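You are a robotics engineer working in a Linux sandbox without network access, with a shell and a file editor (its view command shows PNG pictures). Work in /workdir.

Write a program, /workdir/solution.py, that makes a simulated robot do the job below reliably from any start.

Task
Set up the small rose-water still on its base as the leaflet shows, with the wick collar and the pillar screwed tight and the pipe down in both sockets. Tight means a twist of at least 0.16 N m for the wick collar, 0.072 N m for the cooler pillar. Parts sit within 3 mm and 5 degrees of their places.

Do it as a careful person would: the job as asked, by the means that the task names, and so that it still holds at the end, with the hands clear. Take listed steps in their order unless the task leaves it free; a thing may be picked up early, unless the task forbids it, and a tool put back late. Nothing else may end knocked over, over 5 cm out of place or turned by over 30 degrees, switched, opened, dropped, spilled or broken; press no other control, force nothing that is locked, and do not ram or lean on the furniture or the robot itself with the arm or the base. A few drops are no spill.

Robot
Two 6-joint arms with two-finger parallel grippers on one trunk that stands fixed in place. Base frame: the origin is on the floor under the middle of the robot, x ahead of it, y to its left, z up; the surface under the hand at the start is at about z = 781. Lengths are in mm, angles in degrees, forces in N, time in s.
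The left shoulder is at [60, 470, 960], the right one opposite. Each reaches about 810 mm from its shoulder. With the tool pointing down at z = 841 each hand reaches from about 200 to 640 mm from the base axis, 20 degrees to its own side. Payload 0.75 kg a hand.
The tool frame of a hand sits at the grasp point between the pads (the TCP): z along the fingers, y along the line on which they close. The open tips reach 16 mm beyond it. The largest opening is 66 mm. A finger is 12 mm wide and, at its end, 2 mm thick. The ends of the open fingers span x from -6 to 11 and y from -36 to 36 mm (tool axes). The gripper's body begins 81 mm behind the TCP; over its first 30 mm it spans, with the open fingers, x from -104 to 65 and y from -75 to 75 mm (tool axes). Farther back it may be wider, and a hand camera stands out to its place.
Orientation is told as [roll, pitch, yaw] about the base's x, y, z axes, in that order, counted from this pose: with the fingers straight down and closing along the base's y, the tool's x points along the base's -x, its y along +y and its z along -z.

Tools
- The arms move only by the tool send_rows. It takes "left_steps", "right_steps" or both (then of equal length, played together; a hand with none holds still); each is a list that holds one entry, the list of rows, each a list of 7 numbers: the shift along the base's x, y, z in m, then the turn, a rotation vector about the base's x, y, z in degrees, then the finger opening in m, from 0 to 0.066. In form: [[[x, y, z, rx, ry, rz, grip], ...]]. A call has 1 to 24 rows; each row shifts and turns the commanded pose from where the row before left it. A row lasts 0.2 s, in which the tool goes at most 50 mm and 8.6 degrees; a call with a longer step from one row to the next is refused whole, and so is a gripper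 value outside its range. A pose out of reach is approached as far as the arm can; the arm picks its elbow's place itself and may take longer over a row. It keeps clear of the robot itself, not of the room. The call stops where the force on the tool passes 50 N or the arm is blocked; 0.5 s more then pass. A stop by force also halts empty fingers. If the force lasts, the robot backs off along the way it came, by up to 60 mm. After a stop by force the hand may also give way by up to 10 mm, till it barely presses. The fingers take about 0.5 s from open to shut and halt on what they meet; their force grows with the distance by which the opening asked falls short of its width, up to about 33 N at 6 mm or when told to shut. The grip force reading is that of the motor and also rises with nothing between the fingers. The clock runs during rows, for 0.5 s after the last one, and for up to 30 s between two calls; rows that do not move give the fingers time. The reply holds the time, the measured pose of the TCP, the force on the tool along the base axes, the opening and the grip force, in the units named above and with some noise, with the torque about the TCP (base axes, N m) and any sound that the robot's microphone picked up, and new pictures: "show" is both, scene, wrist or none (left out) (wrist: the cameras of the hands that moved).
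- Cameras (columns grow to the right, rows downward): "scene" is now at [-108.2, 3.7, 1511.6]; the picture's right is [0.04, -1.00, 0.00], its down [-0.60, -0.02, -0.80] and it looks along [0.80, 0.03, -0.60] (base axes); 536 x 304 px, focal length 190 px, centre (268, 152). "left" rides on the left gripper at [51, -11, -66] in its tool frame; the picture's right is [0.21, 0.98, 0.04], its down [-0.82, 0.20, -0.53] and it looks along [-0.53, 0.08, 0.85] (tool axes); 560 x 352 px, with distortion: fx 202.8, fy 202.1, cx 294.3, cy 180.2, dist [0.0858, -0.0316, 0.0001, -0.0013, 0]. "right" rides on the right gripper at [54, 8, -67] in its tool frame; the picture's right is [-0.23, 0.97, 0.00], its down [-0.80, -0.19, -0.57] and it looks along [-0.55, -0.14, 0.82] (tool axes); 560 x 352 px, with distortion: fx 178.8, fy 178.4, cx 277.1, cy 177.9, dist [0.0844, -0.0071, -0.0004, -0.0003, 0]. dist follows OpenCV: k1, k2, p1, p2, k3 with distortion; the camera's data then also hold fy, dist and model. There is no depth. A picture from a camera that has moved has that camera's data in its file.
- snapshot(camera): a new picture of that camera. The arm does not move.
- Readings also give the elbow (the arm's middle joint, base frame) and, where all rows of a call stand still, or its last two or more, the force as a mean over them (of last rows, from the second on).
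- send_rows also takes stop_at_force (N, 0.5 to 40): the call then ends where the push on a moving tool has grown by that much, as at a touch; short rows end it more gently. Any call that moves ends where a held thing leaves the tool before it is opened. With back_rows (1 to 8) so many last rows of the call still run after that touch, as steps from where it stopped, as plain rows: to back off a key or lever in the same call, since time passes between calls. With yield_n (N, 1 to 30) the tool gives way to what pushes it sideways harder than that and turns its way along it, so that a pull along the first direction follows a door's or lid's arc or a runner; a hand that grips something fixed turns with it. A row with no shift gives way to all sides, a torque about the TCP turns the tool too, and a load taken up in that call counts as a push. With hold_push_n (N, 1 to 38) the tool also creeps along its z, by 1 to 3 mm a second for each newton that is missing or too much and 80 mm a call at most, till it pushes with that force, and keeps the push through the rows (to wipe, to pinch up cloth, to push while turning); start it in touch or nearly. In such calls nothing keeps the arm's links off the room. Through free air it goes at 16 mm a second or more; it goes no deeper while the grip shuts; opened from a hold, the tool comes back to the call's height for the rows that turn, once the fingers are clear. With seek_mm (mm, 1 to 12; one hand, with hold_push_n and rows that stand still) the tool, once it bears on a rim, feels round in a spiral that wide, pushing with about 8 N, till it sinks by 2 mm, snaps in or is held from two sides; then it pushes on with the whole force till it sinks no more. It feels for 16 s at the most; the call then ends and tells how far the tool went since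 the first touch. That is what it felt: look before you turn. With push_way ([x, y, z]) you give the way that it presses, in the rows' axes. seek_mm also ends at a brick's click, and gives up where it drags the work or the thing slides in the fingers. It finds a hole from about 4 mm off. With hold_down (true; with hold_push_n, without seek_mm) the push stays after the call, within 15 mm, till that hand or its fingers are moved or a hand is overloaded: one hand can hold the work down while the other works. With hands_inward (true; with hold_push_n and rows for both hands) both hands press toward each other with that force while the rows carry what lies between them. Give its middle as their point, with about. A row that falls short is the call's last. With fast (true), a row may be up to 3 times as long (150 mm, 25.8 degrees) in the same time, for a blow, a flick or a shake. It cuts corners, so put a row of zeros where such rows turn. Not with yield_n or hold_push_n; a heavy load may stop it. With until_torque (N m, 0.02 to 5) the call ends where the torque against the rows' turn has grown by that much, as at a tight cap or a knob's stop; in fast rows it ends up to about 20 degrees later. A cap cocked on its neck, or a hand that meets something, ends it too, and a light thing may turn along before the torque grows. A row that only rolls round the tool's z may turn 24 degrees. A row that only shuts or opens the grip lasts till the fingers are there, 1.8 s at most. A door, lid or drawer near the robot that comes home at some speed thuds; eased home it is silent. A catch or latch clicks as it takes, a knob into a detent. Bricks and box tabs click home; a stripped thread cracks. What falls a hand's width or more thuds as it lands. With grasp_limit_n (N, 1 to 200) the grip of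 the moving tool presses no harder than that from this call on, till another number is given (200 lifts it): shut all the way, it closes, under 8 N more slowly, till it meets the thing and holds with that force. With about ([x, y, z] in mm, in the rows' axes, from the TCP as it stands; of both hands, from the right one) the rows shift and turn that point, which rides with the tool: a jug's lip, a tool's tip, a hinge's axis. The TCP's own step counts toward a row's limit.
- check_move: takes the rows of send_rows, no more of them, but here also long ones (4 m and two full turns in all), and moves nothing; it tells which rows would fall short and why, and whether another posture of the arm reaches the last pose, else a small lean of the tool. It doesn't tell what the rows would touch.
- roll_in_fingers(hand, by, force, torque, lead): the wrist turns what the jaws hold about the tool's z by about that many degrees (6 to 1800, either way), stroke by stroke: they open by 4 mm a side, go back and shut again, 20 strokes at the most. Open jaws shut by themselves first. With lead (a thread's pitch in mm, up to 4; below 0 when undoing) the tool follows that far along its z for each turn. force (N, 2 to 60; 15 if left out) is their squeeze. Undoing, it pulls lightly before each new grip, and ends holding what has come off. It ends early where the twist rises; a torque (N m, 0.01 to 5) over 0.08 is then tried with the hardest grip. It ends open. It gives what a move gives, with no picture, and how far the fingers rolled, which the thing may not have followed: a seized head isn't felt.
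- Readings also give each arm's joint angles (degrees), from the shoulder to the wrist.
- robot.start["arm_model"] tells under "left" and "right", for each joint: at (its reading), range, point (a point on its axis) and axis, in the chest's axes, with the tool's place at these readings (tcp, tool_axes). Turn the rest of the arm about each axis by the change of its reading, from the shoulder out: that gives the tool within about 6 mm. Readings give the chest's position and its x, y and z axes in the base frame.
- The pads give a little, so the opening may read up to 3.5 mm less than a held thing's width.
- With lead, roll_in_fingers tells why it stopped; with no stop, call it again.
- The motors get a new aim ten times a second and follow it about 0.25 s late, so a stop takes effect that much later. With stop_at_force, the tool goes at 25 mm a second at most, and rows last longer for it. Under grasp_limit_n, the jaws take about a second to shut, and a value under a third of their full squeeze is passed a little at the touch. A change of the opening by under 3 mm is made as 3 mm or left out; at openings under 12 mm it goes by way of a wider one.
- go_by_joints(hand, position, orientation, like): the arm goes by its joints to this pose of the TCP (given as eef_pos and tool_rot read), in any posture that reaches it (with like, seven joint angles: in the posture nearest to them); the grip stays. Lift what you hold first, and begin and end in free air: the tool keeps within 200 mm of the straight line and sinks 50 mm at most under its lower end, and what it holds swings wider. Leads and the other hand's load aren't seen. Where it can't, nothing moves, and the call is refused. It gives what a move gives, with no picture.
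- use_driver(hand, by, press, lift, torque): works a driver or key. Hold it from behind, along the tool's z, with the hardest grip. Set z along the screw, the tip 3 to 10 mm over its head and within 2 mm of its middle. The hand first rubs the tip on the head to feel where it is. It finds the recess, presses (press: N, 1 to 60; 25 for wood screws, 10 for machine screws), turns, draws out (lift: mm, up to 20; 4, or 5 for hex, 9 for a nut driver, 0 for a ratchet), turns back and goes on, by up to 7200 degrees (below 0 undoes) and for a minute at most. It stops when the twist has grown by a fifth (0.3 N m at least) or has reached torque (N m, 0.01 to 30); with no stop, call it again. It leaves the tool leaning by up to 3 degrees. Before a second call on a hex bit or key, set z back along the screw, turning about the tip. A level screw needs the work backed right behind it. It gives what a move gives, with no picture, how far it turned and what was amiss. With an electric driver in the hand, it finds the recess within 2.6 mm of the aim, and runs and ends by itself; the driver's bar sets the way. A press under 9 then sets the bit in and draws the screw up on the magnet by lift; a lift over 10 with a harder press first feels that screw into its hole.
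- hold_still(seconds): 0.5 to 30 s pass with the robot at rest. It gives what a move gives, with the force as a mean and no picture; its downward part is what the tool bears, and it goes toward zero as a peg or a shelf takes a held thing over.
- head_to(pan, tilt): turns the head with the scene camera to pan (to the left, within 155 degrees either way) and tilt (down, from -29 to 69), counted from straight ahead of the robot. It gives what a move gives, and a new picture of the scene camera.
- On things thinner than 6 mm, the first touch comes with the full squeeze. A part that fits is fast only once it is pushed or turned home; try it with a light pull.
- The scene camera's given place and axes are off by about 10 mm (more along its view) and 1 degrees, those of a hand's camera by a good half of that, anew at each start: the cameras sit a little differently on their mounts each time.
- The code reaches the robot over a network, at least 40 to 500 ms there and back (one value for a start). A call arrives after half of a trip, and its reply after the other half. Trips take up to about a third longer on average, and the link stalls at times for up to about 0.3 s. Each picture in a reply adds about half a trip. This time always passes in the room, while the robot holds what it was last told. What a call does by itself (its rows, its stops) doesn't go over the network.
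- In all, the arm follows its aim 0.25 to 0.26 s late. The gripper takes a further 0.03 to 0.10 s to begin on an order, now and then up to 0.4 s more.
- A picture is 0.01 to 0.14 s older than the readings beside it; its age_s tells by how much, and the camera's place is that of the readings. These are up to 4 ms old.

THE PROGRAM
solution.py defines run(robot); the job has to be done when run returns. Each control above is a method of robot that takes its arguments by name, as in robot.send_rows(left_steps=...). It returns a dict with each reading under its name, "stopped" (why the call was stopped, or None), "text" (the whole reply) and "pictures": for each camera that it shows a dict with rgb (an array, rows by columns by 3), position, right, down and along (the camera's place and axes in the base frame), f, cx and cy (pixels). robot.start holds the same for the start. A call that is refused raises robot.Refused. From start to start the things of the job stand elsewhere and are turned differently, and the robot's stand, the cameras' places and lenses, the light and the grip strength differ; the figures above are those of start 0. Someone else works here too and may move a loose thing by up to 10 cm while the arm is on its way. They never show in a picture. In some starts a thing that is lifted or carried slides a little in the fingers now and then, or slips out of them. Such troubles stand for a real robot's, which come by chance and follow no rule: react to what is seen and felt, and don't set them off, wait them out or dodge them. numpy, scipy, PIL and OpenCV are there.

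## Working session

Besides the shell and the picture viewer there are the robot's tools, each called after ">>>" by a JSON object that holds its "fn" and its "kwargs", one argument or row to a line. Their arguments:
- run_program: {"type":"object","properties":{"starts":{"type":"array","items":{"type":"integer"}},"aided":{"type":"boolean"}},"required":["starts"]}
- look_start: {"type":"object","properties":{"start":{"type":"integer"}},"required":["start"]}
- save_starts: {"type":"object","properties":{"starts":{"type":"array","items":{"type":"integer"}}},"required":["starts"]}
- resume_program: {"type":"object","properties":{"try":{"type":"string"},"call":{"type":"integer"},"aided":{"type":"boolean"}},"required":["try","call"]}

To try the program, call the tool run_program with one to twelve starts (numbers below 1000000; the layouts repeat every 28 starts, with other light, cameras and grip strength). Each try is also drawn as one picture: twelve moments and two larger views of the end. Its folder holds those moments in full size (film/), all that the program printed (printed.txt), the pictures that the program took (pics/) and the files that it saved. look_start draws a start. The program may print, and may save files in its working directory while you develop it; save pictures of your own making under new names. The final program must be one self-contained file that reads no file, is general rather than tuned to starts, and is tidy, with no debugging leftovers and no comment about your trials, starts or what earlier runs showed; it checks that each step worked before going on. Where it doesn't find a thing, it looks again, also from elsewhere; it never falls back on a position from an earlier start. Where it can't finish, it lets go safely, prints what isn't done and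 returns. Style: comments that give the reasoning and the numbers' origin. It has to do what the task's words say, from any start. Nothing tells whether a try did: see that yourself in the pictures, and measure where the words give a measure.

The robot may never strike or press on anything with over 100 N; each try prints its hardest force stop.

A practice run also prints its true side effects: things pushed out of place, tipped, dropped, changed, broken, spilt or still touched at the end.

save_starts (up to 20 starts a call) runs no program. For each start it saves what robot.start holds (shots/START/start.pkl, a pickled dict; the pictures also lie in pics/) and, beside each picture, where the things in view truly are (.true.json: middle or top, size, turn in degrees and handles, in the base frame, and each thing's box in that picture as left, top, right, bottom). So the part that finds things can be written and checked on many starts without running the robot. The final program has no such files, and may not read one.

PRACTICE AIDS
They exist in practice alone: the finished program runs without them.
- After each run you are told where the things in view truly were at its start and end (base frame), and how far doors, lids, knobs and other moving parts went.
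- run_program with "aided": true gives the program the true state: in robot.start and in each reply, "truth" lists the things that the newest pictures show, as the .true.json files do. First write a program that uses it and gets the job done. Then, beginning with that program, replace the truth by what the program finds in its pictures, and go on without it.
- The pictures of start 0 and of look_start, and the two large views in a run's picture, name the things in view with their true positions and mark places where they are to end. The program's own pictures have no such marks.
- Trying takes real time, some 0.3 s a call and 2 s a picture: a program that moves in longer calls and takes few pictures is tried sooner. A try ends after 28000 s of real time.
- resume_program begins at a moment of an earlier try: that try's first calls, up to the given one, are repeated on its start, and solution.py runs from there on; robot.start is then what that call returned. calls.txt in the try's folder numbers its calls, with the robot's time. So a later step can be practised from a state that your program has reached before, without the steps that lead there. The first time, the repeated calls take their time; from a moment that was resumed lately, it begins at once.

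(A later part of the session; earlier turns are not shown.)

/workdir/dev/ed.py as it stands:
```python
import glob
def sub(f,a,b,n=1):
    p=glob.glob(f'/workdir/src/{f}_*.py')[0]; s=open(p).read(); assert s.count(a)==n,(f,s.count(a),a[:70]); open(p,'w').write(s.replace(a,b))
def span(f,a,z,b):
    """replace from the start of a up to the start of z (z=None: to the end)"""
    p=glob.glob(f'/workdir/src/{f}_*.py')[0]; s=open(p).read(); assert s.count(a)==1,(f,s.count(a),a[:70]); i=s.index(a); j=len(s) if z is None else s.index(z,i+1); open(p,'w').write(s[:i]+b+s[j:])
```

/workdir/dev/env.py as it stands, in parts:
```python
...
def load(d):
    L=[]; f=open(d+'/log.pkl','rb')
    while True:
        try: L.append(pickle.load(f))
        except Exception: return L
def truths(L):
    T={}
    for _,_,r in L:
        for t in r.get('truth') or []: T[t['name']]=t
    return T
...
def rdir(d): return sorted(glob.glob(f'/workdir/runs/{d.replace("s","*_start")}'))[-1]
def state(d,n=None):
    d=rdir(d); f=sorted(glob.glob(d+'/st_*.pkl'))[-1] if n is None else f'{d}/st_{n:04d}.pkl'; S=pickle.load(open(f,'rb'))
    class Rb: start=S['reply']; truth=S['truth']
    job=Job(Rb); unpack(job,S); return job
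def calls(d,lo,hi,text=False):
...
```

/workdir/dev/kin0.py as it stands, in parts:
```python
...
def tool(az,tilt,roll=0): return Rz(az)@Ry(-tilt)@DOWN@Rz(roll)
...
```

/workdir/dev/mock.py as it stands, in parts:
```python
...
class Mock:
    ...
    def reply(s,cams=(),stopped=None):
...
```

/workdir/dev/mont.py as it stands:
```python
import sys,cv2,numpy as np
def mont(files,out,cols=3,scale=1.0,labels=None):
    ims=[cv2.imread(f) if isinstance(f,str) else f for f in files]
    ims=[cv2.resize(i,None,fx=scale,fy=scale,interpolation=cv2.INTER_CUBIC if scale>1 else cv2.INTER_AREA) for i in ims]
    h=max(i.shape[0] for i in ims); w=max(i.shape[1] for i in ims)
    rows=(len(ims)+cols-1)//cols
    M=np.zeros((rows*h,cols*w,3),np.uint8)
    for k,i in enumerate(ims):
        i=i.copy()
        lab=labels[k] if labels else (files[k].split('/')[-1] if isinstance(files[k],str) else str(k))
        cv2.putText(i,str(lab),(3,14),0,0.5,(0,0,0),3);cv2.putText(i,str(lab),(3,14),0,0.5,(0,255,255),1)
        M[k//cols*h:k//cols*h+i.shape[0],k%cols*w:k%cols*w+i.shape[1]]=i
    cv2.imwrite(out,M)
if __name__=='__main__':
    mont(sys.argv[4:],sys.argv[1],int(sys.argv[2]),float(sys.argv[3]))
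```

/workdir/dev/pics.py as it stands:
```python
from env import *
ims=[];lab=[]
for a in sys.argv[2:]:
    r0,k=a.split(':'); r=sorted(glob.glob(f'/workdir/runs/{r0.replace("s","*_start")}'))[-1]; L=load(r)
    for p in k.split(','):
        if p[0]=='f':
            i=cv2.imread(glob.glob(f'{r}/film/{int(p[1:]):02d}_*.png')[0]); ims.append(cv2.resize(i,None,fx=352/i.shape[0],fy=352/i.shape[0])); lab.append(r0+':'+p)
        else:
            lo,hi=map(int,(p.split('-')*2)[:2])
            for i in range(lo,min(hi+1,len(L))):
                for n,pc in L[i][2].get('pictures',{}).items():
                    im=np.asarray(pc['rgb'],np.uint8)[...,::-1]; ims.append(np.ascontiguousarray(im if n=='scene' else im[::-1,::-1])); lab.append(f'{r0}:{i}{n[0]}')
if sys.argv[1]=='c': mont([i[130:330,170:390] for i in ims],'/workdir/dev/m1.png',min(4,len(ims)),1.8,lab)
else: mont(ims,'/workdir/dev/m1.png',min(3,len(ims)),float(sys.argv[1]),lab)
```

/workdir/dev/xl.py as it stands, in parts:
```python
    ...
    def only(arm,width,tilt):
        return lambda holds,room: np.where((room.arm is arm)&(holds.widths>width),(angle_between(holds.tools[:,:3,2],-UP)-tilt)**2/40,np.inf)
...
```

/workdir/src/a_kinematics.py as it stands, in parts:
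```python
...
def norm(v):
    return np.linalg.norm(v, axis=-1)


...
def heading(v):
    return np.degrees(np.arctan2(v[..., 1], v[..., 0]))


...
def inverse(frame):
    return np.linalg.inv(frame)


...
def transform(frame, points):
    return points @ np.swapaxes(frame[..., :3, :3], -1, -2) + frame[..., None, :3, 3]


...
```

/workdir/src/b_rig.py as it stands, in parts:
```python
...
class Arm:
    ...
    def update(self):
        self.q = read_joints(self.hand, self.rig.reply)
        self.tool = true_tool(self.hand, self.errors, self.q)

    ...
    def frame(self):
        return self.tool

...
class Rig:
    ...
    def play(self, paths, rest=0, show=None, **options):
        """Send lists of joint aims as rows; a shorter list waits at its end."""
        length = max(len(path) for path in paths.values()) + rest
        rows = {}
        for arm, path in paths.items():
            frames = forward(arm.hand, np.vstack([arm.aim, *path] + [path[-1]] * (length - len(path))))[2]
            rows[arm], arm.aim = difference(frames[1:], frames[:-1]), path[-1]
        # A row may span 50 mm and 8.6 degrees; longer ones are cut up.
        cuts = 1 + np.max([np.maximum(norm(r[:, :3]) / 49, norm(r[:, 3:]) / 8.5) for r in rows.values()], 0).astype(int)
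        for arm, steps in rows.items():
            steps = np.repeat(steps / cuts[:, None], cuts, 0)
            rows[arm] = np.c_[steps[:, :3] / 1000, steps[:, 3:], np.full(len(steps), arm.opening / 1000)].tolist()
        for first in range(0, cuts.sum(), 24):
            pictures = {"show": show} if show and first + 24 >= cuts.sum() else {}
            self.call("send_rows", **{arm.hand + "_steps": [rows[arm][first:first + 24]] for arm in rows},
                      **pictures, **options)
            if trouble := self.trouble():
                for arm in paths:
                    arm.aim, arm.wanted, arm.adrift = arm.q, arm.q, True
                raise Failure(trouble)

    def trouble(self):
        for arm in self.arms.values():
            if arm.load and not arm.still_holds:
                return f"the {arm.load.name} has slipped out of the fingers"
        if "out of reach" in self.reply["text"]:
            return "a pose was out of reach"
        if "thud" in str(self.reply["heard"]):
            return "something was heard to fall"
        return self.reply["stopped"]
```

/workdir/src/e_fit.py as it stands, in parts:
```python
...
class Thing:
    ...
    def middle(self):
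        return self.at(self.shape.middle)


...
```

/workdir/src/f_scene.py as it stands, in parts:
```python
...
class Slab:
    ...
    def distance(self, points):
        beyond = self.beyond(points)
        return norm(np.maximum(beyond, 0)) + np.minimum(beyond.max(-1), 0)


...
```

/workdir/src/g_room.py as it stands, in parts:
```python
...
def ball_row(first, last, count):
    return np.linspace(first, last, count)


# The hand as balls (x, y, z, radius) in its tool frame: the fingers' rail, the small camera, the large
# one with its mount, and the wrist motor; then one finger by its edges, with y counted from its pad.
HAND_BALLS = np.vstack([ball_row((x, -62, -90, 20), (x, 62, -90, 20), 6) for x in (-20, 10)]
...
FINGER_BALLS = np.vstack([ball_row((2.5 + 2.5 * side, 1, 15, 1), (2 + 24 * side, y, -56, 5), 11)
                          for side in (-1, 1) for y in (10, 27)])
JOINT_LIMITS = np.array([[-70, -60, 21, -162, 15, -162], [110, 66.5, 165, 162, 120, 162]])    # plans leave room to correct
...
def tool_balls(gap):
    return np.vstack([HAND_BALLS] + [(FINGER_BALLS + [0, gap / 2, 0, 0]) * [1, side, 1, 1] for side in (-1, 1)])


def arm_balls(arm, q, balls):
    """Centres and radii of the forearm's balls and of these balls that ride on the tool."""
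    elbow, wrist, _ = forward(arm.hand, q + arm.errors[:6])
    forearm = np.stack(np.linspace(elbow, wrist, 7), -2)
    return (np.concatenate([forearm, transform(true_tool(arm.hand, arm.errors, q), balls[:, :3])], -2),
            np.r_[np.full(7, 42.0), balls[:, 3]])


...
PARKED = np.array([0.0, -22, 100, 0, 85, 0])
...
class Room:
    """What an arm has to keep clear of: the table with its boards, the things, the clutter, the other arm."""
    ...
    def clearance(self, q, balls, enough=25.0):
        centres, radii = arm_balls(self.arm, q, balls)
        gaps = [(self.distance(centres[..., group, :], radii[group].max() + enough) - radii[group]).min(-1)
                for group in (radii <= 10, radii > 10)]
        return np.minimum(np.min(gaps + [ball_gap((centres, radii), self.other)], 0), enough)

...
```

```bash
cd /workdir && cat src/f_scene.py
```

```text
# ======================================================================================
# Finding the things on the table
# ======================================================================================

class Seat:
    """Where a part belongs in the frame of the part that bears it, how far it goes down into or over that,
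    and which of its own points lead the way. A screwed part goes the last `thread` mm by turning."""

    def __init__(self, parent, place, depth, tips=((0, 0, 0),), thread=0.0, pitch=0.0, torque=0.0):
        self.parent, self.place, self.depth, self.tips = parent, np.array(place, float), depth, np.array(tips, float)
        self.lead, self.thread, self.pitch, self.torque = self.tips.mean(0), thread, pitch, torque


SEATS = {       # in the leaflet's order
    "burner": Seat("base", (*BURNER_WELL, 13), 8.7),
    "collar": Seat("burner", (0, 0, 26.3), 8.7, thread=6.7, pitch=2.0, torque=0.16),
    "ring": Seat("base", (*BURNER_WELL, 20.6), 8.2),
    "pot": Seat("ring", (0, 0, 60.3), 7.6),
    "basket": Seat("pot", (0, 0, 38.5), 46.1),
    "head": Seat("pot", (0, 0, 75), 9.6),
    "pillar": Seat("base", (*STUD, 20.3), 12.6, thread=4.1, pitch=1.0, torque=0.072),
    "bottle": Seat("base", (*BOTTLE_WELL, 13), 8.7),
    "funnel": Seat("bottle", (0, 0, 58.9), 15.6),
    "drum": Seat("pillar", (0, -EYE[1], 102.5), 31.9, [EYE]),
    "pipe": Seat("base", (9.5, 0, 194.5), 17, [(-PIPE_HALF_SPAN, 0, PIPE_STEP), (PIPE_HALF_SPAN, 0, 0)]),
}
SNUG = ("pillar", "drum", "pipe")       # these have about a millimetre of play
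COVERS = {"burner": "ring", "collar": "ring", "ring": "pot", "basket": "pot", "pillar": "drum"}
HOLE_DEPTHS = {"drum": 12.0, "pillar": 18.0, "pipe": 18.0, "funnel": 16.0}    # these stand in holes of their board
GRID_STEP = 6.0       # the edge evidence forgives about 3 mm at the distance of the survey pictures
TABLE_GRID = np.mgrid[230:830:GRID_STEP, -780:780:GRID_STEP].reshape(2, -1).T     # all that the hands can reach
SURE = 0.33           # share of the outline: true fits have 0.4 to 0.9, false ones seldom over 0.25
# Over an empty seat a false fit may reach 0.35, and most parts that are there show 0.55 or more. Three are fainter.
PRESENT = {**dict.fromkeys(SEATS, 0.42), "base": SURE, "burner": SURE, "collar": SURE, "basket": 0.27}


def merit(share, length):
    """How strongly a fit speaks for its frame, or against it. What is out of sight says nothing."""
    return length * (share - SURE)


def spots_near(centre, reach, height):
    return np.insert(TABLE_GRID[norm(TABLE_GRID - centre[:2]) < reach], 2, height, axis=1)


def lying_turns(shape):
    """The turns in which a shape can lie: those in which its centre of mass is lower than in the turns nearby."""
    tilt, roll = np.meshgrid(np.arange(0, 181, 3), [0] if shape.round else np.arange(0, 360, 10))
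    rots = about(1, tilt.ravel()) @ about(2, roll.ravel())
    ups = rots[:, 2]
    areas = norm(np.cross(*np.swapaxes(np.diff(shape.triangles, axis=1), 0, 1)))
    corners = np.unique(shape.triangles.reshape(-1, 3), axis=0) - areas @ shape.triangles.mean(1) / areas.sum()
    heights = -(ups @ corners.T).min(1).round(3)
    nearby = cKDTree(ups).query_ball_point(ups, 0.12 if shape.round else 0.3, return_sorted=True)
    return [rots[k] for k, near in enumerate(nearby) if near[heights[near].argmin()] == k and ups[k, 2] < 0.99]


class Slab:
    """A board, or the plate of the base: the frame in the middle of its top, and half its length and width."""

    def __init__(self, frame, half):
        self.frame, self.half = frame, half

    def beyond(self, points):
        local = (points - self.frame[:3, 3]) @ self.frame[:3, :3]
        return np.concatenate([np.abs(local[..., :2]) - self.half, local[..., 2:]], -1)

    def distance(self, points):
        beyond = self.beyond(points)
        return norm(np.maximum(beyond, 0)) + np.minimum(beyond.max(-1), 0)


def find_board(views, spots, top):
    """The rectangle round these spots, at this height, whose sides show best."""
    yaws, margins = np.arange(0, 360, 1.5), np.arange(12, 130, 2)
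    outward, along = np.moveaxis(about(2, yaws)[..., :2], -1, 0)
    offsets = (outward @ spots.T).max(1)[:, None] + margins
    stretch = np.linspace((along @ spots.T).min(1), (along @ spots.T).max(1), 10).T
    points = offsets[..., None, None] * outward[:, None, None] + (stretch[..., None] * along[:, None])[:, None]
    pairs = np.stack([points, points + along[:, None, None]], -2) + top * UP
    shows = sum(edge_support(view, transform(inverse(view.frame), pairs).astype(np.float32))[0].sum(-1)
                for view in views)
    sides = shows.max(1).reshape(4, -1).sum(0).argmax() + len(yaws) // 4 * np.arange(4)
    # Of several clear edges the nearest is the board's own.
    clear = np.minimum(shows[sides], 0.6 * shows[sides].max(1, keepdims=True))
    high, low = offsets[sides, clear.argmax(1)].reshape(2, 2) + 2
    return Slab(pose(rot=about(2, yaws[sides[0]])) @ pose([*(high - low) / 2, top]), (high + low) / 2)


class Scene:
    def __init__(self):
        self.things, self.lost, self.boards, self.clutter = {}, set(), [], np.zeros((0, 3))
        self.table, self.front, self.scale = None, None, 1.0

    def others(self, thing):
        """All other things whose places are known."""
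        return [other for other in self.things.values()
                if other is not thing and not any(other.goes_with(lost) for lost in self.lost - {thing})]

    def slabs(self):
        base = self.things["base"]
        return self.boards + [Slab(moved(base.frame, self.scale * BASE_TOP * UP), self.scale * BASE_HALF)]

    def ground(self, spots, margin=0.0):
        """The points of the table or the slabs at these spots, with the slabs made larger by a margin."""
        points = np.c_[spots, np.full(len(spots), self.table)]
        for slab in self.slabs():
            points[slab.beyond(points)[:, :2].max(1) < margin, 2] = slab.frame[2, 3]
        return points

    def seat(self, name):
        """The frame that a part is to have. Round parts on the base take their bearing from it."""
        seat, base = SEATS[name], self.things["base"]
        parent = self.things[seat.parent]
        place, rot = parent.frame[:3, 3], (base if parent.goes_with(base) else parent).frame[:3, :3]
        if name == "pipe" and self.seated("drum"):
            first, second = self.things["head"].at(72 * UP), self.things["drum"].at(78 * UP)      # in the sockets
            return pose([*(first + second)[:2] / 2, base.at(seat.place)[2]], about(2, heading(second - first)))
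        return pose(place, rot) @ pose(self.scale * seat.place)

    def bearers(self, thing):
        return [self.things[name] for name in (("head", "drum") if thing.name == "pipe" else (SEATS[thing.name].parent,))]

    def seated(self, name):
        return self.things[name].carrier is self.things[SEATS[name].parent]

    def misfit(self, name):
        """How far a part is beside its seat, above it, and turned from it."""
        thing, lead = self.things[name], self.scale * SEATS[name].lead
        frame = pose(-lead) @ inverse(self.seat(name)) @ thing.frame @ pose(lead)
        angle = angle_between(frame[:3, 2], UP) if thing.shape.round else norm(turn_vector(frame[:3, :3]))
        return norm(frame[:2, 3]), frame[2, 3], angle

    def covered(self, thing):
        """A part inside or under others shows too little to be judged, and it cannot have left."""
        return thing.name in COVERS and self.seated(thing.name) and self.seated(COVERS[thing.name])

    def gone(self, thing, views):
        """Whether these pictures show the thing's place well, and nothing like it there."""
        before = thing.local
        share, length = fit(thing, views, [1.5, 1.5, 1.5, 0, 0, 0, 0], self.others(thing))
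        thing.local = before
        if length > 150 and share < 0.35: dbg("   gone?", thing.name, round(share, 2), round(length))  # dbg
        return length > 150 and share < 0.55 * SURE

    def overlaps(self, thing):
        """Whether the thing shares its room with another part, as it does when taken for one that looks alike."""
        skins = [other.at(other.shape.skin) for other in self.others(thing)
                 if other.name != "base" and not other.goes_with(thing) and norm(other.middle - thing.middle) < 150]
        return bool(skins) and np.mean(cKDTree(np.vstack(skins)).query(thing.at(thing.shape.skin[::7]))[0] < 4) > 0.12

    def sunk(self, thing):
        """Whether the thing would have to reach down into the table or a slab. Only upright parts fit into holes."""
        points = thing.at(thing.shape.skin)
        return thing.frame[2, 2] < 0.9 and np.mean((self.ground(points[:, :2], -8) - points)[:, 2] > 5) > 0.08

    def search(self, thing, views, spots, turns=(np.eye(3),)):
        """Put a thing where it matches best, resting on one of these spots in one of these turns with any yaw.
        Tells whether that match is a sure one."""
        middle, frames = thing.scale * thing.shape.middle, []
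        for rot in turns:
            edge = (thing.scale * thing.shape.edge - middle) @ rot.T
            places = spots - edge[:, 2].min() * UP
            any_yaw = thing.shape.round and abs(rot[2, 2]) > 0.99
            for yaw in [0] if any_yaw else np.arange(0, 360, np.degrees(1.5 * GRID_STEP / norm(edge[:, :2]).max())):
                frames.append(likeliest(thing, pose(places, about(2, yaw) @ rot) @ pose(-middle), views,
                                        3 + 40 // len(views), len(spots) // (15 if any_yaw else 100)))
        return self.settle(thing, views, np.vstack(frames))

    def settle(self, thing, views, frames):
        """Refine the likeliest of these frames, and leave the thing in the first one that proves a sure match."""
        middle = thing.scale * thing.shape.middle
        frames = likeliest(thing, likeliest(thing, frames, views, 20, 600), views, 64, 600)
        found = []
        while len(frames) and len(found) < 6:
            thing.frame = frames[0]
            lean = 0 if thing.frame[2, 2] > 0.99 else 8
            if lean:       # it may be propped on an edge
                for angle in (25, 12, 8):
                    shake(thing, views, [angle / 3, angle / 3, angle / 2, angle, angle, angle], tries=700)
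            shake(thing, views, [4, 4, 3, lean, lean, 300 / thing.shape.radius], tries=200)
            if not thing.shape.round:
                thing.frame = likeliest(thing, thing.frame @ pose(rot=about(2, np.arange(0, 360, 3))), views, 64, 1)[0]
            shake(thing, views, [2, 2, 2, lean, lean, 150 / thing.shape.radius], tries=200)
            found.append(thing.frame)
            frames = frames[(norm((frames - frames[0])[:, :3] @ [*middle, 1]) > 20)
                            | (angle_between(frames[:, :3, 2], frames[0, :3, 2]) > 35)]
        for frame in likeliest(thing, np.array(found), views, 64, 6):
            thing.frame, lean = frame, 0 if frame[2, 2] > 0.99 else 4
            share = fit(thing, views, [2, 2, 2, lean, lean, 3, 0], self.others(thing))[0]
            dbg("   found?", thing.name, thing.middle.round(), angle_between(thing.frame[:3, 2], UP).round(), likeness(thing, thing.frame[None], views).round(2), round(share, 2), self.overlaps(thing))
            sure = share > SURE and share * likeness(thing, thing.frame[None], views) > 0.08
            if sure and not self.overlaps(thing) and not self.sunk(thing):
                return True
        return False

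    def find(self, thing, views, rivals=()):
        """Look all over the table for a thing, however it may stand or lie, and else for where it is caught on its seat.
        `rivals` are frames in which it already matches fairly."""
        self.lost.add(thing)
        trials = [(spots_near(thing.middle, 260, self.table), [np.eye(3)])]
        if thing.name != "base":
            spots = np.unique(np.vstack([self.ground(TABLE_GRID, margin) for margin in (-15, 15)]), axis=0)
            trials = [(spots, [np.eye(3)]), (spots, lying_turns(thing.shape))]
            if thing.name in HOLE_DEPTHS:
                trials.append((spots[spots[:, 2] > self.table] - HOLE_DEPTHS[thing.name] * UP, [np.eye(3)]))
        found = [*rivals, *(thing.frame for spots, turns in trials if self.search(thing, views, spots, turns))]
        if not found and thing.name in SEATS:
            steps = RANDOM.uniform([-15, -15, -3, -30, -30, -30], [15, 15, SEATS[thing.name].depth + 5, 30, 30, 30], (15000, 6))
            middle = pose(thing.scale * thing.shape.middle)
            frames = self.seat(thing.name) @ middle @ pose(steps[:, :3], turn(steps[:, 3:])) @ inverse(middle)
            found = [thing.frame] if self.settle(thing, views, likeliest(thing, frames, views, 6, 2000)) else []
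        if found:
            # A plain underside matches more easily than a top with faint details, and most things stay upright.
            found = np.array(found)
            thing.frame = found[np.argmax(likeness(thing, found, views) * np.where(found[:, 2, 2] > 0.99, 1.35, 1))]
            self.lost.remove(thing)

    def turn_pipe(self, clue, views):
        """Take the pipe to be the other way round if this detail of it then shows clearly better."""
        pipe = self.things["pipe"]
        frames = pipe.frame @ pose(rot=about(2, [0, 180]))
        kept, turned = (merit(*fit(Thing(clue, frame, self.scale), views, [1, 1, 0.5, 0, 0, 0, 0], self.others(pipe)))
                        for frame in frames)
        dbg("   ends", round(kept), round(turned))
        pipe.frame = frames[int(turned > kept + 10)]

    def explore(self, views, landmarks):
        """Find the table's height, the size of the kit, the boards and the parts on them."""
        self.things = {name: Thing(name, np.eye(4)) for name in ("base", *SEATS)}
        self.lost, self.boards = set(self.things.values()), []
        # Most landmarks lie on the table or on the boards. The table is near 781, give or take 1 cm for the
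        # robot's stand and as much for the calibration.
        levels = np.arange(758.0, 805)
        heights = landmarks[norm(landmarks[:, :2] - [450, 0]) < 550, 2] - levels[:, None]
        self.table = levels[sum(np.exp(-((heights - top) / 3) ** 2) for top in (0, BASE_TOP, BOARD_TOP)).sum(1).argmax()]
        base = self.things["base"]
        for base.scale in (1.0, 0.97, 1.03):
            if self.search(base, views, spots_near([530, 0], 260, self.table)):
                break
        else:
            raise Failure("the base is nowhere to be seen")
        for _ in range(2):
            fit(base, views, [2, 2, 3, 0, 0, 2, 3])
        self.table, self.scale = base.frame[2, 3], base.scale
        self.lost.remove(base)
        for thing in self.lost:
            thing.scale = self.scale
        for group in (("pot", "ring", "head", "burner", "basket"), ("pillar", "bottle", "drum", "pipe", "collar")):
            places = []
            for thing in map(self.things.get, group):
                height = self.table + BOARD_TOP - HOLE_DEPTHS.get(thing.name, 0)
                area = (np.mean(places, 0), 260) if places else (base.middle, 700)
                if self.search(thing, views, spots_near(*area, height)):
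                    self.lost.remove(thing)
                    places.append(thing.frame[:3, 3])
            if len(places) < 3:
                raise Failure(f"the board of the {group[0]} is nowhere to be seen")
            self.boards.append(find_board(views, np.array(places), self.table + self.scale * BOARD_TOP))
        self.turn_pipe("pipe ends", views)
        for thing in [thing for thing in self.things.values() if thing in self.lost]:
            self.find(thing, views)
        self.front = min(thing.middle[0] for thing in self.others(None))
        skins = cKDTree(np.vstack([thing.at(thing.shape.skin) for thing in self.others(None)]))
        landmarks = landmarks[(landmarks[:, 2] > self.table + 35) & (skins.query(landmarks)[0] > 30)]
        # A lone landmark in the air is a false match.
        self.clutter = landmarks[(norm(landmarks - landmarks[:, None]) < 45).sum(1) >= 3]

    def review(self, views, arms):
        """Check all things that no hand has against new pictures, and search for those that are gone."""
        things, faint = [thing for thing in self.things.values() if thing.carrier not in arms], {}
        for thing in (thing for thing in things if thing.root not in self.lost):
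            before, lean, yaw = thing.frame, 0 if thing.name == "base" else 2, 0 if thing.shape.round else 3
            spread = np.array([2, 2, 2, lean, lean, yaw])
            share, length = match(thing, views, spread, 5 * spread, self.others(thing), axes=before[:3, :3])
            dbg("   review", thing.name, round(share, 2), round(length), difference(thing.frame, before).round(1))
            judged = length > 150 and not self.covered(thing)
            if judged and share < max(PRESENT[thing.name], SURE):
                self.lost.add(thing)
                faint[thing] = [thing.frame] * bool(share > SURE)
            # The close look at a part in its seat counts for more than these far ones, unless it has clearly moved.
            if judged and share > SURE and (not thing.carrier or norm(difference(thing.frame, before)) > 8):
                thing.ride_on(None)
            else:
                thing.frame = before
        for thing in (thing for thing in things if thing in self.lost):
            thing.ride_on(None)
            self.find(thing, views, faint.get(thing, ()))
        if self.things["base"] in self.lost:
            raise Failure("the base is nowhere to be seen")
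```

```bash
cd /workdir/dev && python3 - <<'EOF'
from env import *
L=calls('043s31',593,604); calls('043s31',638,643)
for i in (279,382): print([l for l in L[i][2]['text'].split('\n') if 'reach' in l])
EOF
grep -n '^burner\|^collar\|^==\|strokes' ../runs/043_start31/dbg.txt | head -40 | cut -c1-140; python3 pics.py 0.7 043s31:595-597
```

```text
593 r 24 [  69.  318. -137.] [ 65.   8. 134.] 66 gap 65.5 931.2 [ 421. -155.  994.] [  23.   40.   61.   52.  107. -119.] F [-16.  -7.  -1.] 
594 r 5 [-11.  33. -24.] [16. -1. 12.] 66 gap 65.5 932.8 [ 410. -122.  971.] [  26.   48.   55.   60.  110. -135.] F [-13.  -6.  -0.] 
595 snapshot 
596 r 3 [-23.  15.   7.] [ 1. -1.  0.] 64 gap 64.8 934.3 [ 403. -120.  966.] [  26.   46.   60.   60.  107. -137.] F [24. -5.  0.] 
597 snapshot 
598 r 9 [-20.  14. -15.] [0. 0. 0.] 64 gap 64.4 936.9 [ 399. -119.  957.] [  26.   44.   65.   60.  104. -139.] F [ 28. -15.   6.] 
599 r 11 [ -9.   6. -20.] [ 0.  1. -1.] 64 gap 64.4 939.7 [ 396. -118.  946.] [  26.   44.   69.   61.  101. -142.] F [ 28. -20.   9.] 
600 r 12 [ -7.   4. -23.] [ 1.  2. -1.] 64 gap 64.8 942.7 [ 396. -117.  938.] [  25.   44.   72.   63.   99. -145.] F [ 22. -25.  17.] 
601 r 13 [ -2.   3. -17.] [ 0.  1. -0.] 64 gap 65.1 945.9 [ 398. -115.  927.] [  25.   46.   72.   65.   99. -147.] F [  7. -35.  21.] 
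602 r 13 [ 7.  6. -4.] [ 2. -1.  0.] 64 gap 64.8 949.1 [ 405. -111.  924.] [  25.   48.   69.   66.   99. -148.] F [  6. -35.  21.] 
603 r 13 [ 1.  0. -5.] [-0.  1.  1.] 64 gap 65.1 952.3 [ 407. -110.  922.] [  25.   49.   67.   66.  101. -148.] F [  3. -34.  23.] 
604 r 2 [0. 0. 0.] [0. 0. 0.] 0 gap 0.0 953.7 [ 400. -101.  923.] [  26.   50.   67.   67.  101. -146.] F [  3. -25.  23.] 
638 snapshot 
639 r 3 [-18.  22.  -3.] [ 1. -1.  1.] 64 gap 65.1 1037.0 [422.   9. 957.] [  34.   54.   56.   84.   85. -136.] F [11. -7.  3.] 
640 snapshot 
641 r 10 [-13.  23.  -1.] [ 1. -0.  1.] 64 gap 64.4 1039.8 [429.  18. 956.] [  34.   56.   54.   84.   84. -136.] F [ -9. -33.   3.] 
642 r 11 [ 3. 15. -3.] [0. 0. 0.] 64 gap 63.7 1042.6 [440.  28. 955.] [  34.   60.   46.   84.   84. -133.] F [-14. -40.   5.] 
643 r 12 [ 6. 13. -3.] [0. 0. 2.] 64 gap 63.7 1046.0 [450.  38. 954.] [  34.   68.   29.   84.   86. -126.] F [ 14. -23.   7.] 
["left hand out of reach, approached as far as the arm can: row 1 (row 1: the arm can't take that pose from this posture; short by 0.0 mm and 4.0 degrees)"]
["left hand out of reach, approached as far as the arm can: row 1 (row 1: the arm can't take that pose from this posture; short by 0.0 mm and 3.0 degrees)"]
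27:== seat burner call 14 t 36.9
28:burner 1.4 [('left', 50, 10)]
54:== seat collar call 47 t 109.2
55:collar 4.4 [('right', 29, 15)]
77:burner 27.8 [('left', 50, 25), ('right', 50, 110)]
91:collar 1.1 [('left', 29, 5)]
126:== recover collar call 155 t 276.0
139:== tighten collar call 181 t 317.1
142:  strokes 9.6 left 5.0 19.0 200.0
234:== recover collar call 279 t 455.9
247:== tighten collar call 309 t 505.9
250:  strokes 10.9 left 5.0 19.0 210.0
282:== recover collar call 382 t 602.3
307:== tighten collar call 448 t 707.6
308:burner 2.3 [('left', 50, 105)]
316:  strokes 12.1 right 0.0 18.0 180.0
375:== seat burner call 588 t 898.5
382:burner 77.7 [('left', 49, 106), ('right', 50, 90), ('left', 29, 10)]
390:== recover burner call 604 t 953.7
403:== seat burner call 633 t 1004.5
410:burner 74.3 [('left', 49, 105), ('right', 50, 90), ('left', 29, 15)]
416:== recover burner call 643 t 1046.0
436:== seat burner call 672 t 1096.8
443:burner 66.9 [('left', 49, 104), ('right', 50, 80), ('left', 29, 40)]
449:== recover burner call 685 t 1156.9
483:== seat burner call 754 t 1269.9
485:burner 26.3 [('right', 50, 125), ('left', 50, 10)]
521:== seat ring call 808 t 1382.9
549:== seat pot call 842 t 1435.0
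574:== seat basket call 871 t 1476.6
612:== seat head call 914 t 1534.4
639:== seat pillar call 947 t 1579.8
677:== tighten pillar call 990 t 1650.3
678:  strokes 20.8 right 45.0 115.0 80.0
833:== seat bottle call 1187 t 1894.0
860:== seat funnel call 1219 t 1938.2
890:== seat drum call 1255 t 1996.4
944:== seat pipe call 1314 t 2078.3
1013:== end  call 1391 t 2209.2
```

View /workdir/dev/m1.png

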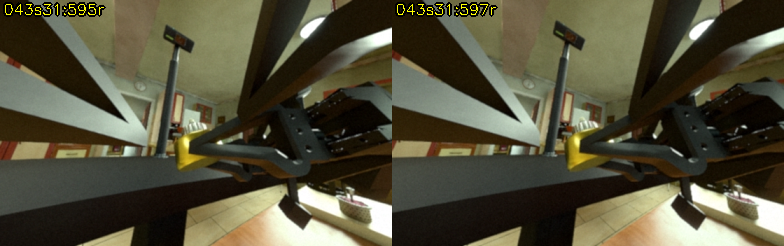

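```bash
cd /workdir/dev && python3 pics.py 1.5 043s31:597,640 && python3 - <<'EOF'
from env import *
job=state('043s31',588); L=load(rdir('043s31')); st={}
for i,(n,a,r) in enumerate(L[:644]):
    st={**st,**r}
    if i in (594,596,598,601,639,641):
        job.rig.reply=st
        for a in job.arms: a.update()
        l,rr=job.rig.arms['left'],job.rig.arms['right']
        A=arm_balls(l,l.q,tool_balls(l.gap)); B=arm_balls(rr,rr.q,tool_balls(rr.gap))
        D=norm(A[0][:,None]-B[0])-A[1][:,None]-B[1]; k=np.unravel_index(D.argmin(),D.shape)
        b=job.scene.things['burner']
        print(i,'gap',D.min().round(),k,'L',l.tool[:3,3].round(),l.q.round(),st['left_contact_force'],'burner in R tool',transform(inverse(rr.tool),b.middle[None]).round(), 'clear',Room(job.scene,rr,b,PARKED).clearance(rr.q,tool_balls(65),60), 'Rz',rr.tool[:3,2],'Rx',rr.tool[:3,0], 'low',(B[0][:,2]-B[1]).min()-job.scene.table)
EOF
sed -n 50,121p ../src/g_room.py
```

```text
594 gap 5.0 (np.int64(87), np.int64(48)) L [363. -81. 936.] [  42.   55.   61.   93.   76. -135.] [-9.1, 9.7, 0.7] burner in R tool [[-2. -1. 63.]] clear 60.0 Rz [-0.76  0.5  -0.41] Rx [ 0.51  0.09 -0.85] low 146.83699704737467
596 gap 2.0 (np.int64(87), np.int64(26)) L [359. -82. 932.] [  43.   55.   61.   93.   76. -135.] [-11.2, 15.7, -0.1] burner in R tool [[-2. -0. 59.]] clear 58.92008744881048 Rz [-0.75  0.52 -0.41] Rx [ 0.52  0.08 -0.85] low 141.70123743790566
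598 gap 2.0 (np.int64(87), np.int64(26)) L [357. -80. 924.] [  43.   56.   61.   92.   76. -135.] [-10.9, 15.7, -5.3] burner in R tool [[-3. -0. 58.]] clear 51.95019404492959 Rz [-0.73  0.55 -0.41] Rx [ 0.53  0.07 -0.84] low 133.61269648241262
601 gap 2.0 (np.int64(87), np.int64(26)) L [357. -75. 899.] [  42.   57.   61.   91.   76. -134.] [-11.7, 22.3, -15.9] burner in R tool [[-3.  3. 55.]] clear 26.049389282747583 Rz [-0.7   0.64 -0.33] Rx [ 0.51  0.12 -0.85] low 96.73004718663049
639 gap 2.0 (np.int64(87), np.int64(26)) L [387.  66. 940.] [  30.   53.   57.   71.  105. -122.] [8.2, 3.1, -8.9] burner in R tool [[-6.  1. 60.]] clear 60.0 Rz [-0.54  0.83 -0.17] Rx [ 0.48  0.13 -0.87] low 111.99070554663217
641 gap 2.0 (np.int64(87), np.int64(26)) L [393.  73. 940.] [  29.   53.   57.   71.  105. -122.] [10.0, 10.1, -7.9] burner in R tool [[-7.  2. 58.]] clear 60.0 Rz [-0.52  0.84 -0.17] Rx [ 0.5   0.14 -0.86] low 111.26297137380493

def hand_and_load(arm):
    return np.vstack([tool_balls(arm.gap)] + ([load_balls(arm.load, arm.tool)] if arm.load else []))


def inward(arm, tool):
    return unit((shoulder(arm.hand) - tool[:3, 3]) * [1, 1, 0])


PARKED = np.array([0.0, -22, 100, 0, 85, 0])
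CLUTTER_SIZE = 22.0       # how far a foreign thing is taken to reach beyond the landmarks on it


class Room:
    """What an arm has to keep clear of: the table with its boards, the things, the clutter, the other arm."""

    def __init__(self, scene, arm, taken=None, other_at=None):
        self.arm, self.load, self.table, self.slabs = arm, taken or arm.load, scene.table, scene.slabs()
        self.carried = [thing for thing in scene.others(None) if thing.goes_with(arm)]
        skins = [thing.at(thing.shape.skin) for thing in scene.others(None)
                 if thing not in self.carried and not thing.goes_with(taken)]
        centres, radii = arm_balls(arm.other, arm.other.q if other_at is None else other_at, tool_balls(arm.other.gap))
        self.other = centres[radii > 10], radii[radii > 10]
        self.trees = [(cKDTree(np.vstack(skins), balanced_tree=False, compact_nodes=False), 0.0),
                      (cKDTree(scene.clutter), CLUTTER_SIZE), (cKDTree(centres[radii <= 10]), 3.0)]

    def distance(self, points, enough):
        return np.min([points[..., 2] - self.table] + [slab.distance(points) for slab in self.slabs]
                      + [tree.query(points, distance_upper_bound=enough + size)[0] - size for tree, size in self.trees], 0)

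    def clearance(self, q, balls, enough=25.0):
        centres, radii = arm_balls(self.arm, q, balls)
        gaps = [(self.distance(centres[..., group, :], radii[group].max() + enough) - radii[group]).min(-1)
                for group in (radii <= 10, radii > 10)]
        return np.minimum(np.min(gaps + [ball_gap((centres, radii), self.other)], 0), enough)

    def route(self, goal):
        """Stations of a free way to a posture: straight if possible, else drawn back or lifted at either end.
        With them comes the share of the wanted margin that the way keeps."""
        arm = self.arm
        balls = np.vstack([tool_balls(max(arm.gap, arm.opening))] + [load_balls(thing, arm.tool) for thing in self.carried])
        ends = np.array([arm.wanted, goal])
        tools = true_tool(arm.hand, arm.errors, ends)
        # The margin is small at the ends, so that a hand can leave a tight spot. It grows to 25 mm on the way,
        # where the arm is fast and strays most.
        least = np.clip(self.clearance(ends, balls) - 1, [-np.inf, 0], 4)

        def retreats(q, tool):
            ways = np.array([UP, inward(arm, tool), -tool[:3, 2]])
            shifts = [(50, 0, 0), (10, 0, 70), (40, 60, 0), (110, 20, 0), (40, 0, 130), (80, 140, 0), (170, 70, 0),
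                      (250, 100, 0)] @ ways
            return [q, *filter(within_limits, arm.joints_for(moved(tool, shifts))), np.r_[q[0], PARKED[1:]]]

        def spare(a, b):
            way = np.linspace(a, b, int(np.abs((b - a) * [1, 1, 1, .4, .4, .3]).max() / 0.4) + 2)
            away = [norm(difference(true_tool(arm.hand, arm.errors, way), tool) * [1, 1, 1, 2, 2, 2]) for tool in tools]
            margin = np.minimum((least[:, None] + 0.2 * np.array(away)).min(0), 25)
            some = (margin < 18) | (np.arange(len(way)) % 4 == 0)
            gaps = self.clearance(way[some], balls) - margin[some]
            return 1 + (gaps / (1.5 + 0.8 * np.maximum(margin[some], 0))).min(initial=0)

        outs, ins = ([(q, spare(end, q)) for q in retreats(end, tool)] for end, tool in zip(ends, tools))
        ways = sorted(((np.array([arm.wanted, a, b, goal]), min(x, y)) for a, x in outs for b, y in ins),
                      key=lambda way: np.abs(np.diff(way[0], axis=0)).max(1).sum())
        best, most = None, 0.0
        for way, room in ways:
            if room > most + 0.04 and (room := min(room, spare(way[1], way[2]))) > most + 0.04:
                best, most = way[1:], room
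        if most < 0.8: dbg("   route", round(most, 2), least.round(1))  # dbg
        if best is None:
            raise Failure(f"the {arm.hand} arm has no free way")
        return best, most
```

View /workdir/dev/m1.png

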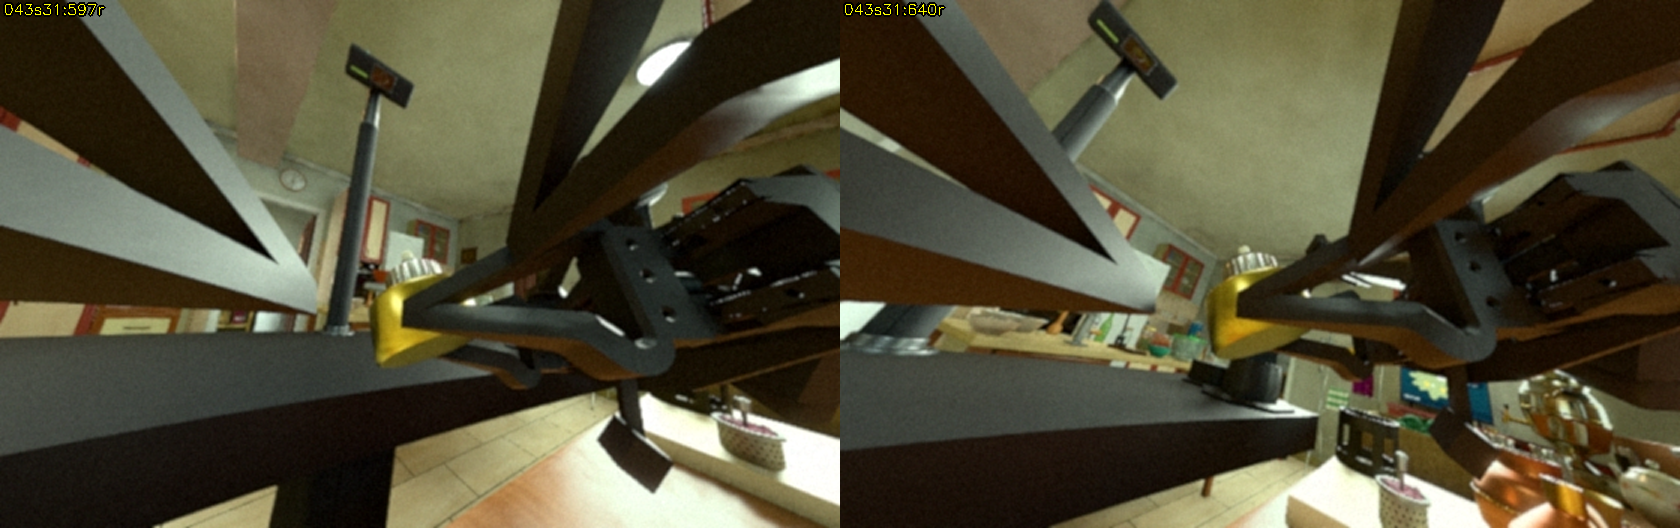

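```bash
cd /workdir/dev && grep -n "3 \* UP\|np.clip(self.scene.misfit" ../src/j_job.py; python3 - <<'EOF'
from env import *
L=calls('043s31',270,280); calls('043s31',378,383)
print(JOINT_RANGE)
EOF
awk '/== /{p=($5>=428 && $5<=550)} p' ../runs/043_start32/dbg.txt | grep -v 'found?\|review' | cut -c1-170 | head -40
```

```text
185:            hold = moved(hold, 3 * UP)
208:            thing.frame = thing.frame @ pose(-np.clip(self.scene.misfit(name)[1], 0, step * seat.pitch / 360) * UP)
270 l 1 [0. 0. 0.] [-0. -0. -0.] 43 gap 43.0 445.6 [372.  -8. 971.] [ 54.  26.  76.  12.  51. -71.] F [-9. 10. -2.] 
271 l 1 [-2. -2.  1.] [-0. -0. -0.] 43 gap 43.0 446.4 [373.  -9. 973.] [ 54.  26.  76.  12.  51. -71.] F [-6.  7.  0.] 
272 l 2 [0. 0. 0.] [0. 0. 0.] 0 gap 27.6 447.6 [372.  -9. 973.] [ 54.  26.  76.  12.  51. -71.] F [-1.  4. -1.] 
273 l 3 [ 2.  2. -0.] [  4.  -8. -17.] 0 gap 27.6 448.8 [372.  -9. 972.] [ 54.  26.  74.  12.  54. -89.] F [-8. 12. -1.] 
274 l 2 [0. 0. 0.] [0. 0. 0.] 43 gap 42.7 450.0 [372.  -9. 973.] [ 53.  26.  74.  13.  54. -91.] F [-4.  6.  0.] 
275 l 2 [-2. -2. -0.] [ 0. -0. -0.] 43 gap 42.7 451.0 [372.  -9. 972.] [ 54.  26.  74.  12.  54. -91.] F [-7. 10. -2.] 
276 l 1 [ 0.  0. -0.] [-0.  0.  0.] 43 gap 42.7 451.8 [372.  -9. 972.] [ 54.  26.  74.  12.  54. -91.] F [-7. 11. -3.] 
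277 l 2 [0. 0. 0.] [0. 0. 0.] 0 gap 27.6 452.9 [372.  -9. 972.] [ 54.  26.  74.  12.  54. -91.] F [-5. 10. -1.] 
278 l 3 [-1.  0. -0.] [  4.  -8. -18.] 0 gap 28.7 454.1 [372.  -9. 973.] [  54.   28.   72.   12.   56. -107.] F [-8. 12.  0.] 
279 l 2 [0. 0. 0.] [0. 0. 0.] 43 gap 42.3 455.9 [372. -10. 972.] [  54.   28.   72.   12.   56. -107.] F [ 4. -6.  3.] 
280 l 2 [0. 0. 0.] [0. 0. 0.] 43 gap 42.3 456.9 [372. -10. 972.] [  54.   28.   72.   12.   56. -107.] F [ 4. -7.  3.] 
378 l 2 [-3. -1. -3.] [ 0. -0. -0.] 43 gap 42.7 596.9 [ 410.   30. 1077.] [ 48.  22.  63.  12.  66. -58.] F [ 4. -2.  5.] 
379 l 1 [0. 0. 0.] [-0. -0.  0.] 43 gap 42.7 597.7 [ 410.   30. 1077.] [ 48.  22.  63.  12.  66. -58.] F [ 4. -3.  5.] 
380 l 2 [0. 0. 0.] [0. 0. 0.] 0 gap 28.7 599.3 [ 409.   30. 1076.] [ 47.  22.  63.  13.  66. -58.] F [-6.  8. -0.] 
381 l 3 [2. 1. 2.] [  4.  -9. -16.] 0 gap 28.0 600.5 [ 409.   31. 1076.] [ 47.  22.  62.  13.  68. -74.] F [-10.  10.  -3.] 
382 l 2 [0. 0. 0.] [0. 0. 0.] 43 gap 42.7 602.3 [ 410.   31. 1076.] [ 47.  22.  62.  13.  68. -74.] F [-3.  4. -2.] 
383 l 2 [0. 0. 0.] [0. 0. 0.] 43 gap 42.7 603.3 [ 410.   31. 1076.] [ 47.  22.  62.  13.  68. -74.] F [-3.  4. -3.] 
[[-170.  -100.    16.  -170.     5.  -170. ]
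 [ 170.    67.5  173.   170.   122.   170. ]]
== seat pillar call 428 t 750.0
  meet 7.1 [ 448.  142. 1032.] 28.0
pillar 28.6 [('left', 16, 80), ('right', 16, 35)]
   check pillar 0.81 413 [ 0.7  1.4 -0.5 -0.  -0.1 -0. ]
   check pillar 0.76 441 [ 0.5  0.7 -0.9  0.  -0.1  0. ]
FAIL pillar stopped in row 4 (left hand): the arm was blocked (hand on something outside); the commanded pose is now the measured one 439
== recover pillar call 439 t 776.4
== seat pillar call 490 t 869.1
  meet 8.5 [ 364. -157. 1059.] 19.0
pillar 29.5 [('left', 16, 80), ('right', 16, 45)]
   check pillar 0.83 411 [ 0.8  1.2 -0.5  0.   0.   0. ]
   check pillar 0.81 438 [ 0.1  0.3 -0.4  0.   0.   0. ]
FAIL pillar stopped in row 4 (left hand): the arm was blocked (hand on something outside); the commanded pose is now the measured one 499
== recover pillar call 499 t 899.0
== seat pillar call 550 t 989.7
  meet 7.0 [ 378.  151. 1029.] 15.0
pillar 28.1 [('left', 16, 75), ('right', 16, 45)]
   check pillar 0.8 430 [ 0.5  1.4 -0.4  0.1  0.2  0. ]
   check pillar 0.77 467 [ 0.1  0.6 -0.6  0.1  0.2  0. ]
   approach [ 2.   0.1  3.7  0.3 -1.1 -0.3] [9.1, 5.9, 11.0]
   grip 15.8 16.4 32.8
   inhand pillar 0.63 392 [-1.6  1.1 -3.2 -0.2  1.6  0.8]
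  meet 7.6 [ 447.  128. 1010.] 26.0
   inhand pillar 0.68 376 [ 4.5 -0.5 -0.9 -0.6  2.  -0.4]
   check pillar 0.7 505 [-0.8 -1.4  1.5 -0.4  0.4 -0. ]
   check pillar 0.68 539 [-0.4 -1.   0.1  0.4 -0.1  0.1]
   approach [-0.5  0.3 -0.4 -0.6  0.1 -0.3] [-9.6, -12.3, -1.4]
   grip 15.5 16.4 33.3
   inhand pillar 0.8 353 [ 0.4 -0.6 -0.8  0.   0.3 -0.2]
   vantage [-91. -25.  14.] 0.0 1.0
   inhand pillar 0.8 363 [-0.5  0.2  0.1  0.  -0.1  0.1]
   check base 0.68 1518 [ 0.7  0.6  0.2  0.  -0.   0. ]
   inhand pillar 0.88 356 [ 0.1  0.   0.3 -0.   0.   0. ]
   check base 0.61 1462 [-0.2 -1.2  0.8 -0.  -0.  -0.1]
   check base 0.81 1351 [-0.6  1.  -0.6  0.2  0.2  0.4]
   check base 0.69 947 [-0.  -2.   0.1  0.  -0.2 -0.5]
   whole 0.81 665
   near pillar [  0.92 169.65] [ 0.  -0.1 -0.1 -0.  -0.   0. ]
   near base [  0.73 191.88] [ 0.1 -0.5 -0.1  0.   0.  -0. ]
   spot [241, 301] 51.0 turn [0.  0.3 0. ] shift [ 0.4  3.1 -0.2] off [-1.3  0.  26.7 -1.1  0.2 70.3]
```

```bash
cd /workdir/dev && python3 - <<'EOF'
from ed import *
sub('g','''# one with its mount, and the wrist motor; then one finger by its edges, with y counted from its pad.''','''# one with its mount, and the wrist motor; then one finger by its edges and its core, with y counted from its pad.''')
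sub('g','''                          for side in (-1, 1) for y in (10, 27)])''','''                          for side in (-1, 1) for y in (10, 27)] + [ball_row((2.5, 6, -5, 3), (2, 18.5, -56, 10), 8)])''')
sub('b','''            if trouble := self.trouble():
                for arm in paths:''','''            for arm in paths:
                arm.adrift |= "out of reach" in self.reply["text"]
            if trouble := self.trouble():
                for arm in paths:''')
sub('b','''        if "out of reach" in self.reply["text"]:
            return''','''        # A wrist that lets go while it is twisted is also reported so, but it is short by degrees only.
        if "out of reach" in self.reply["text"] and "short by 0.0 mm" not in self.reply["text"]:
            return''')
EOF
python3 - <<'EOF'
from env import *
calls('043s32',434,440)
job=state('043s32',428); L=load(rdir('043s32')); st={}
for i,(n,a,r) in enumerate(L[:565]):
    st={**st,**r}
    if i in (436,437,438,439,498,499,558,559,560,561):
        job.rig.reply=st
        for a in job.arms: a.update()
        l=job.rig.arms['left']; p=job.scene.things['pillar']
        A=arm_balls(l,l.q,tool_balls(l.gap)); room=Room(job.scene,l,p,PARKED); d=room.distance(A[0],80)-A[1]; k=np.argsort(d)[:3]
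        print(i,k,d[k].round(),A[0][k[0]].round(),A[1][k[0]],'table',round(job.scene.table),'z',l.tool[:3,2],'x',l.tool[:3,0],st['left_contact_force'],st['left_ft_torque'])
print([(b.frame[:3,3].round(),heading(b.frame[:3,0]).round(),b.half) for b in job.scene.boards])
T=truths(L[:430]); print([(k,t['centre'],t['size'],t['yaw']) for k,t in T.items() if 'board' in k or 'tray' in k])
EOF
python3 pics.py 1.2 043s32:435-437
```

```text
434 l 3 [ -7. -22. -15.] [-0.  0. -0.] 30 gap 30.6 769.0 [409. 392. 866.] [ -15.   43.  101.   58.  101. -148.] F [3. 2. 3.] 
435 snapshot 
436 l 4 [-2. -9. -9.] [ 0. -0.  0.] 30 gap 30.6 771.1 [412. 390. 864.] [ -15.   42.  102.   58.  100. -150.] F [6. 6. 6.] 
437 l 5 [ -7. -13. -11.] [ 0.  1. -1.] 30 gap 30.6 772.8 [411. 376. 864.] [ -13.   42.  102.   60.   98. -150.] F [ 8.  5. 13.] 
438 l 4 [ -7.  -4. -10.] [ 0.  1. -0.] 30 gap 30.6 774.4 [409. 365. 862.] [ -11.   42.  103.   60.   98. -151.] F [13.  2. 17.] 
439 l 4 [-3.  6. -5.] [1. 0. 1.] 30 gap 30.6 776.4 [410. 370. 861.] [ -12.   42.  103.   60.   97. -151.] F [-3.  1.  1.] stopped in row 4 (left hand): the arm was blocked (hand on something outside); the commanded pose is now the measured one
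440 l 2 [0. 0. 0.] [0. 0. 0.] 31 gap 30.6 777.5 [410. 368. 861.] [ -12.   42.  103.   60.   97. -151.] F [-3.  0.  2.] 
436 [ 19 118 117] [29. 42. 42.] [441. 474. 826.] 21.0 table 776 z [-0.26 -0.95 -0.19] x [ 0.07  0.17 -0.98] [6.5, 6.0, 5.5] [-0.56, 0.29, -0.38]
437 [ 19 119 120] [29. 33. 34.] [442. 460. 826.] 21.0 table 776 z [-0.26 -0.95 -0.19] x [ 0.09  0.17 -0.98] [7.8, 4.9, 13.0] [-0.89, 0.24, -0.08]
438 [120 121  19] [27. 27. 27.] [468. 403. 848.] 4.6 table 776 z [-0.27 -0.94 -0.2 ] x [ 0.1   0.18 -0.98] [12.9, 1.5, 17.0] [-1.19, 0.23, 0.19]
439 [ 19 120 119] [28. 29. 30.] [442. 454. 825.] 21.0 table 776 z [-0.26 -0.94 -0.21] x [ 0.11  0.19 -0.98] [-2.9, 0.9, 1.4] [0.13, -0.03, 0.0]
498 [121 120 119] [26. 26. 27.] [473. 408. 847.] 5.0 table 776 z [-0.28 -0.94 -0.19] x [ 0.1   0.17 -0.98] [13.0, 1.8, 15.9] [-1.35, 0.25, 0.27]
499 [120  19 119] [28. 28. 29.] [469. 407. 849.] 4.6 table 776 z [-0.27 -0.94 -0.2 ] x [ 0.1   0.18 -0.98] [0.7, 1.2, 1.7] [0.04, -0.02, -0.04]
558 [ 18 121 120] [22. 24. 24.] [508. 427. 868.] 20.0 table 776 z [-0.42 -0.86 -0.27] x [ 0.13  0.24 -0.96] [10.5, 5.8, 2.7] [-0.29, 0.27, -0.31]
559 [ 18  12 121] [18. 21. 21.] [506. 423. 868.] 20.0 table 776 z [-0.43 -0.86 -0.27] x [ 0.14  0.24 -0.96] [9.4, 4.7, 6.6] [-0.33, 0.34, -0.32]
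560 [ 18  12 121] [17. 20. 20.] [506. 421. 869.] 20.0 table 776 z [-0.43 -0.86 -0.27] x [ 0.14  0.23 -0.96] [9.0, 4.6, 8.7] [-0.29, 0.25, -0.26]
561 [ 18  12 121] [17. 20. 20.] [506. 421. 868.] 20.0 table 776 z [-0.43 -0.86 -0.27] x [ 0.14  0.24 -0.96] [9.1, 5.9, 11.0] [-0.47, 0.2, -0.13]
[(array([ 460., -395.,  798.]), np.float64(87.0), array([121.74, 148.46])), (array([443., 293., 798.]), np.float64(0.0), array([142.62, 113.98]))]
[('still cooler board', [439.0, 294.0, 799.0], [227.0, 284.0, 47.0], 90.0), ('still pot board', [458.0, -394.0, 787.0], [242.0, 294.0, 22.0], 88.0)]
```

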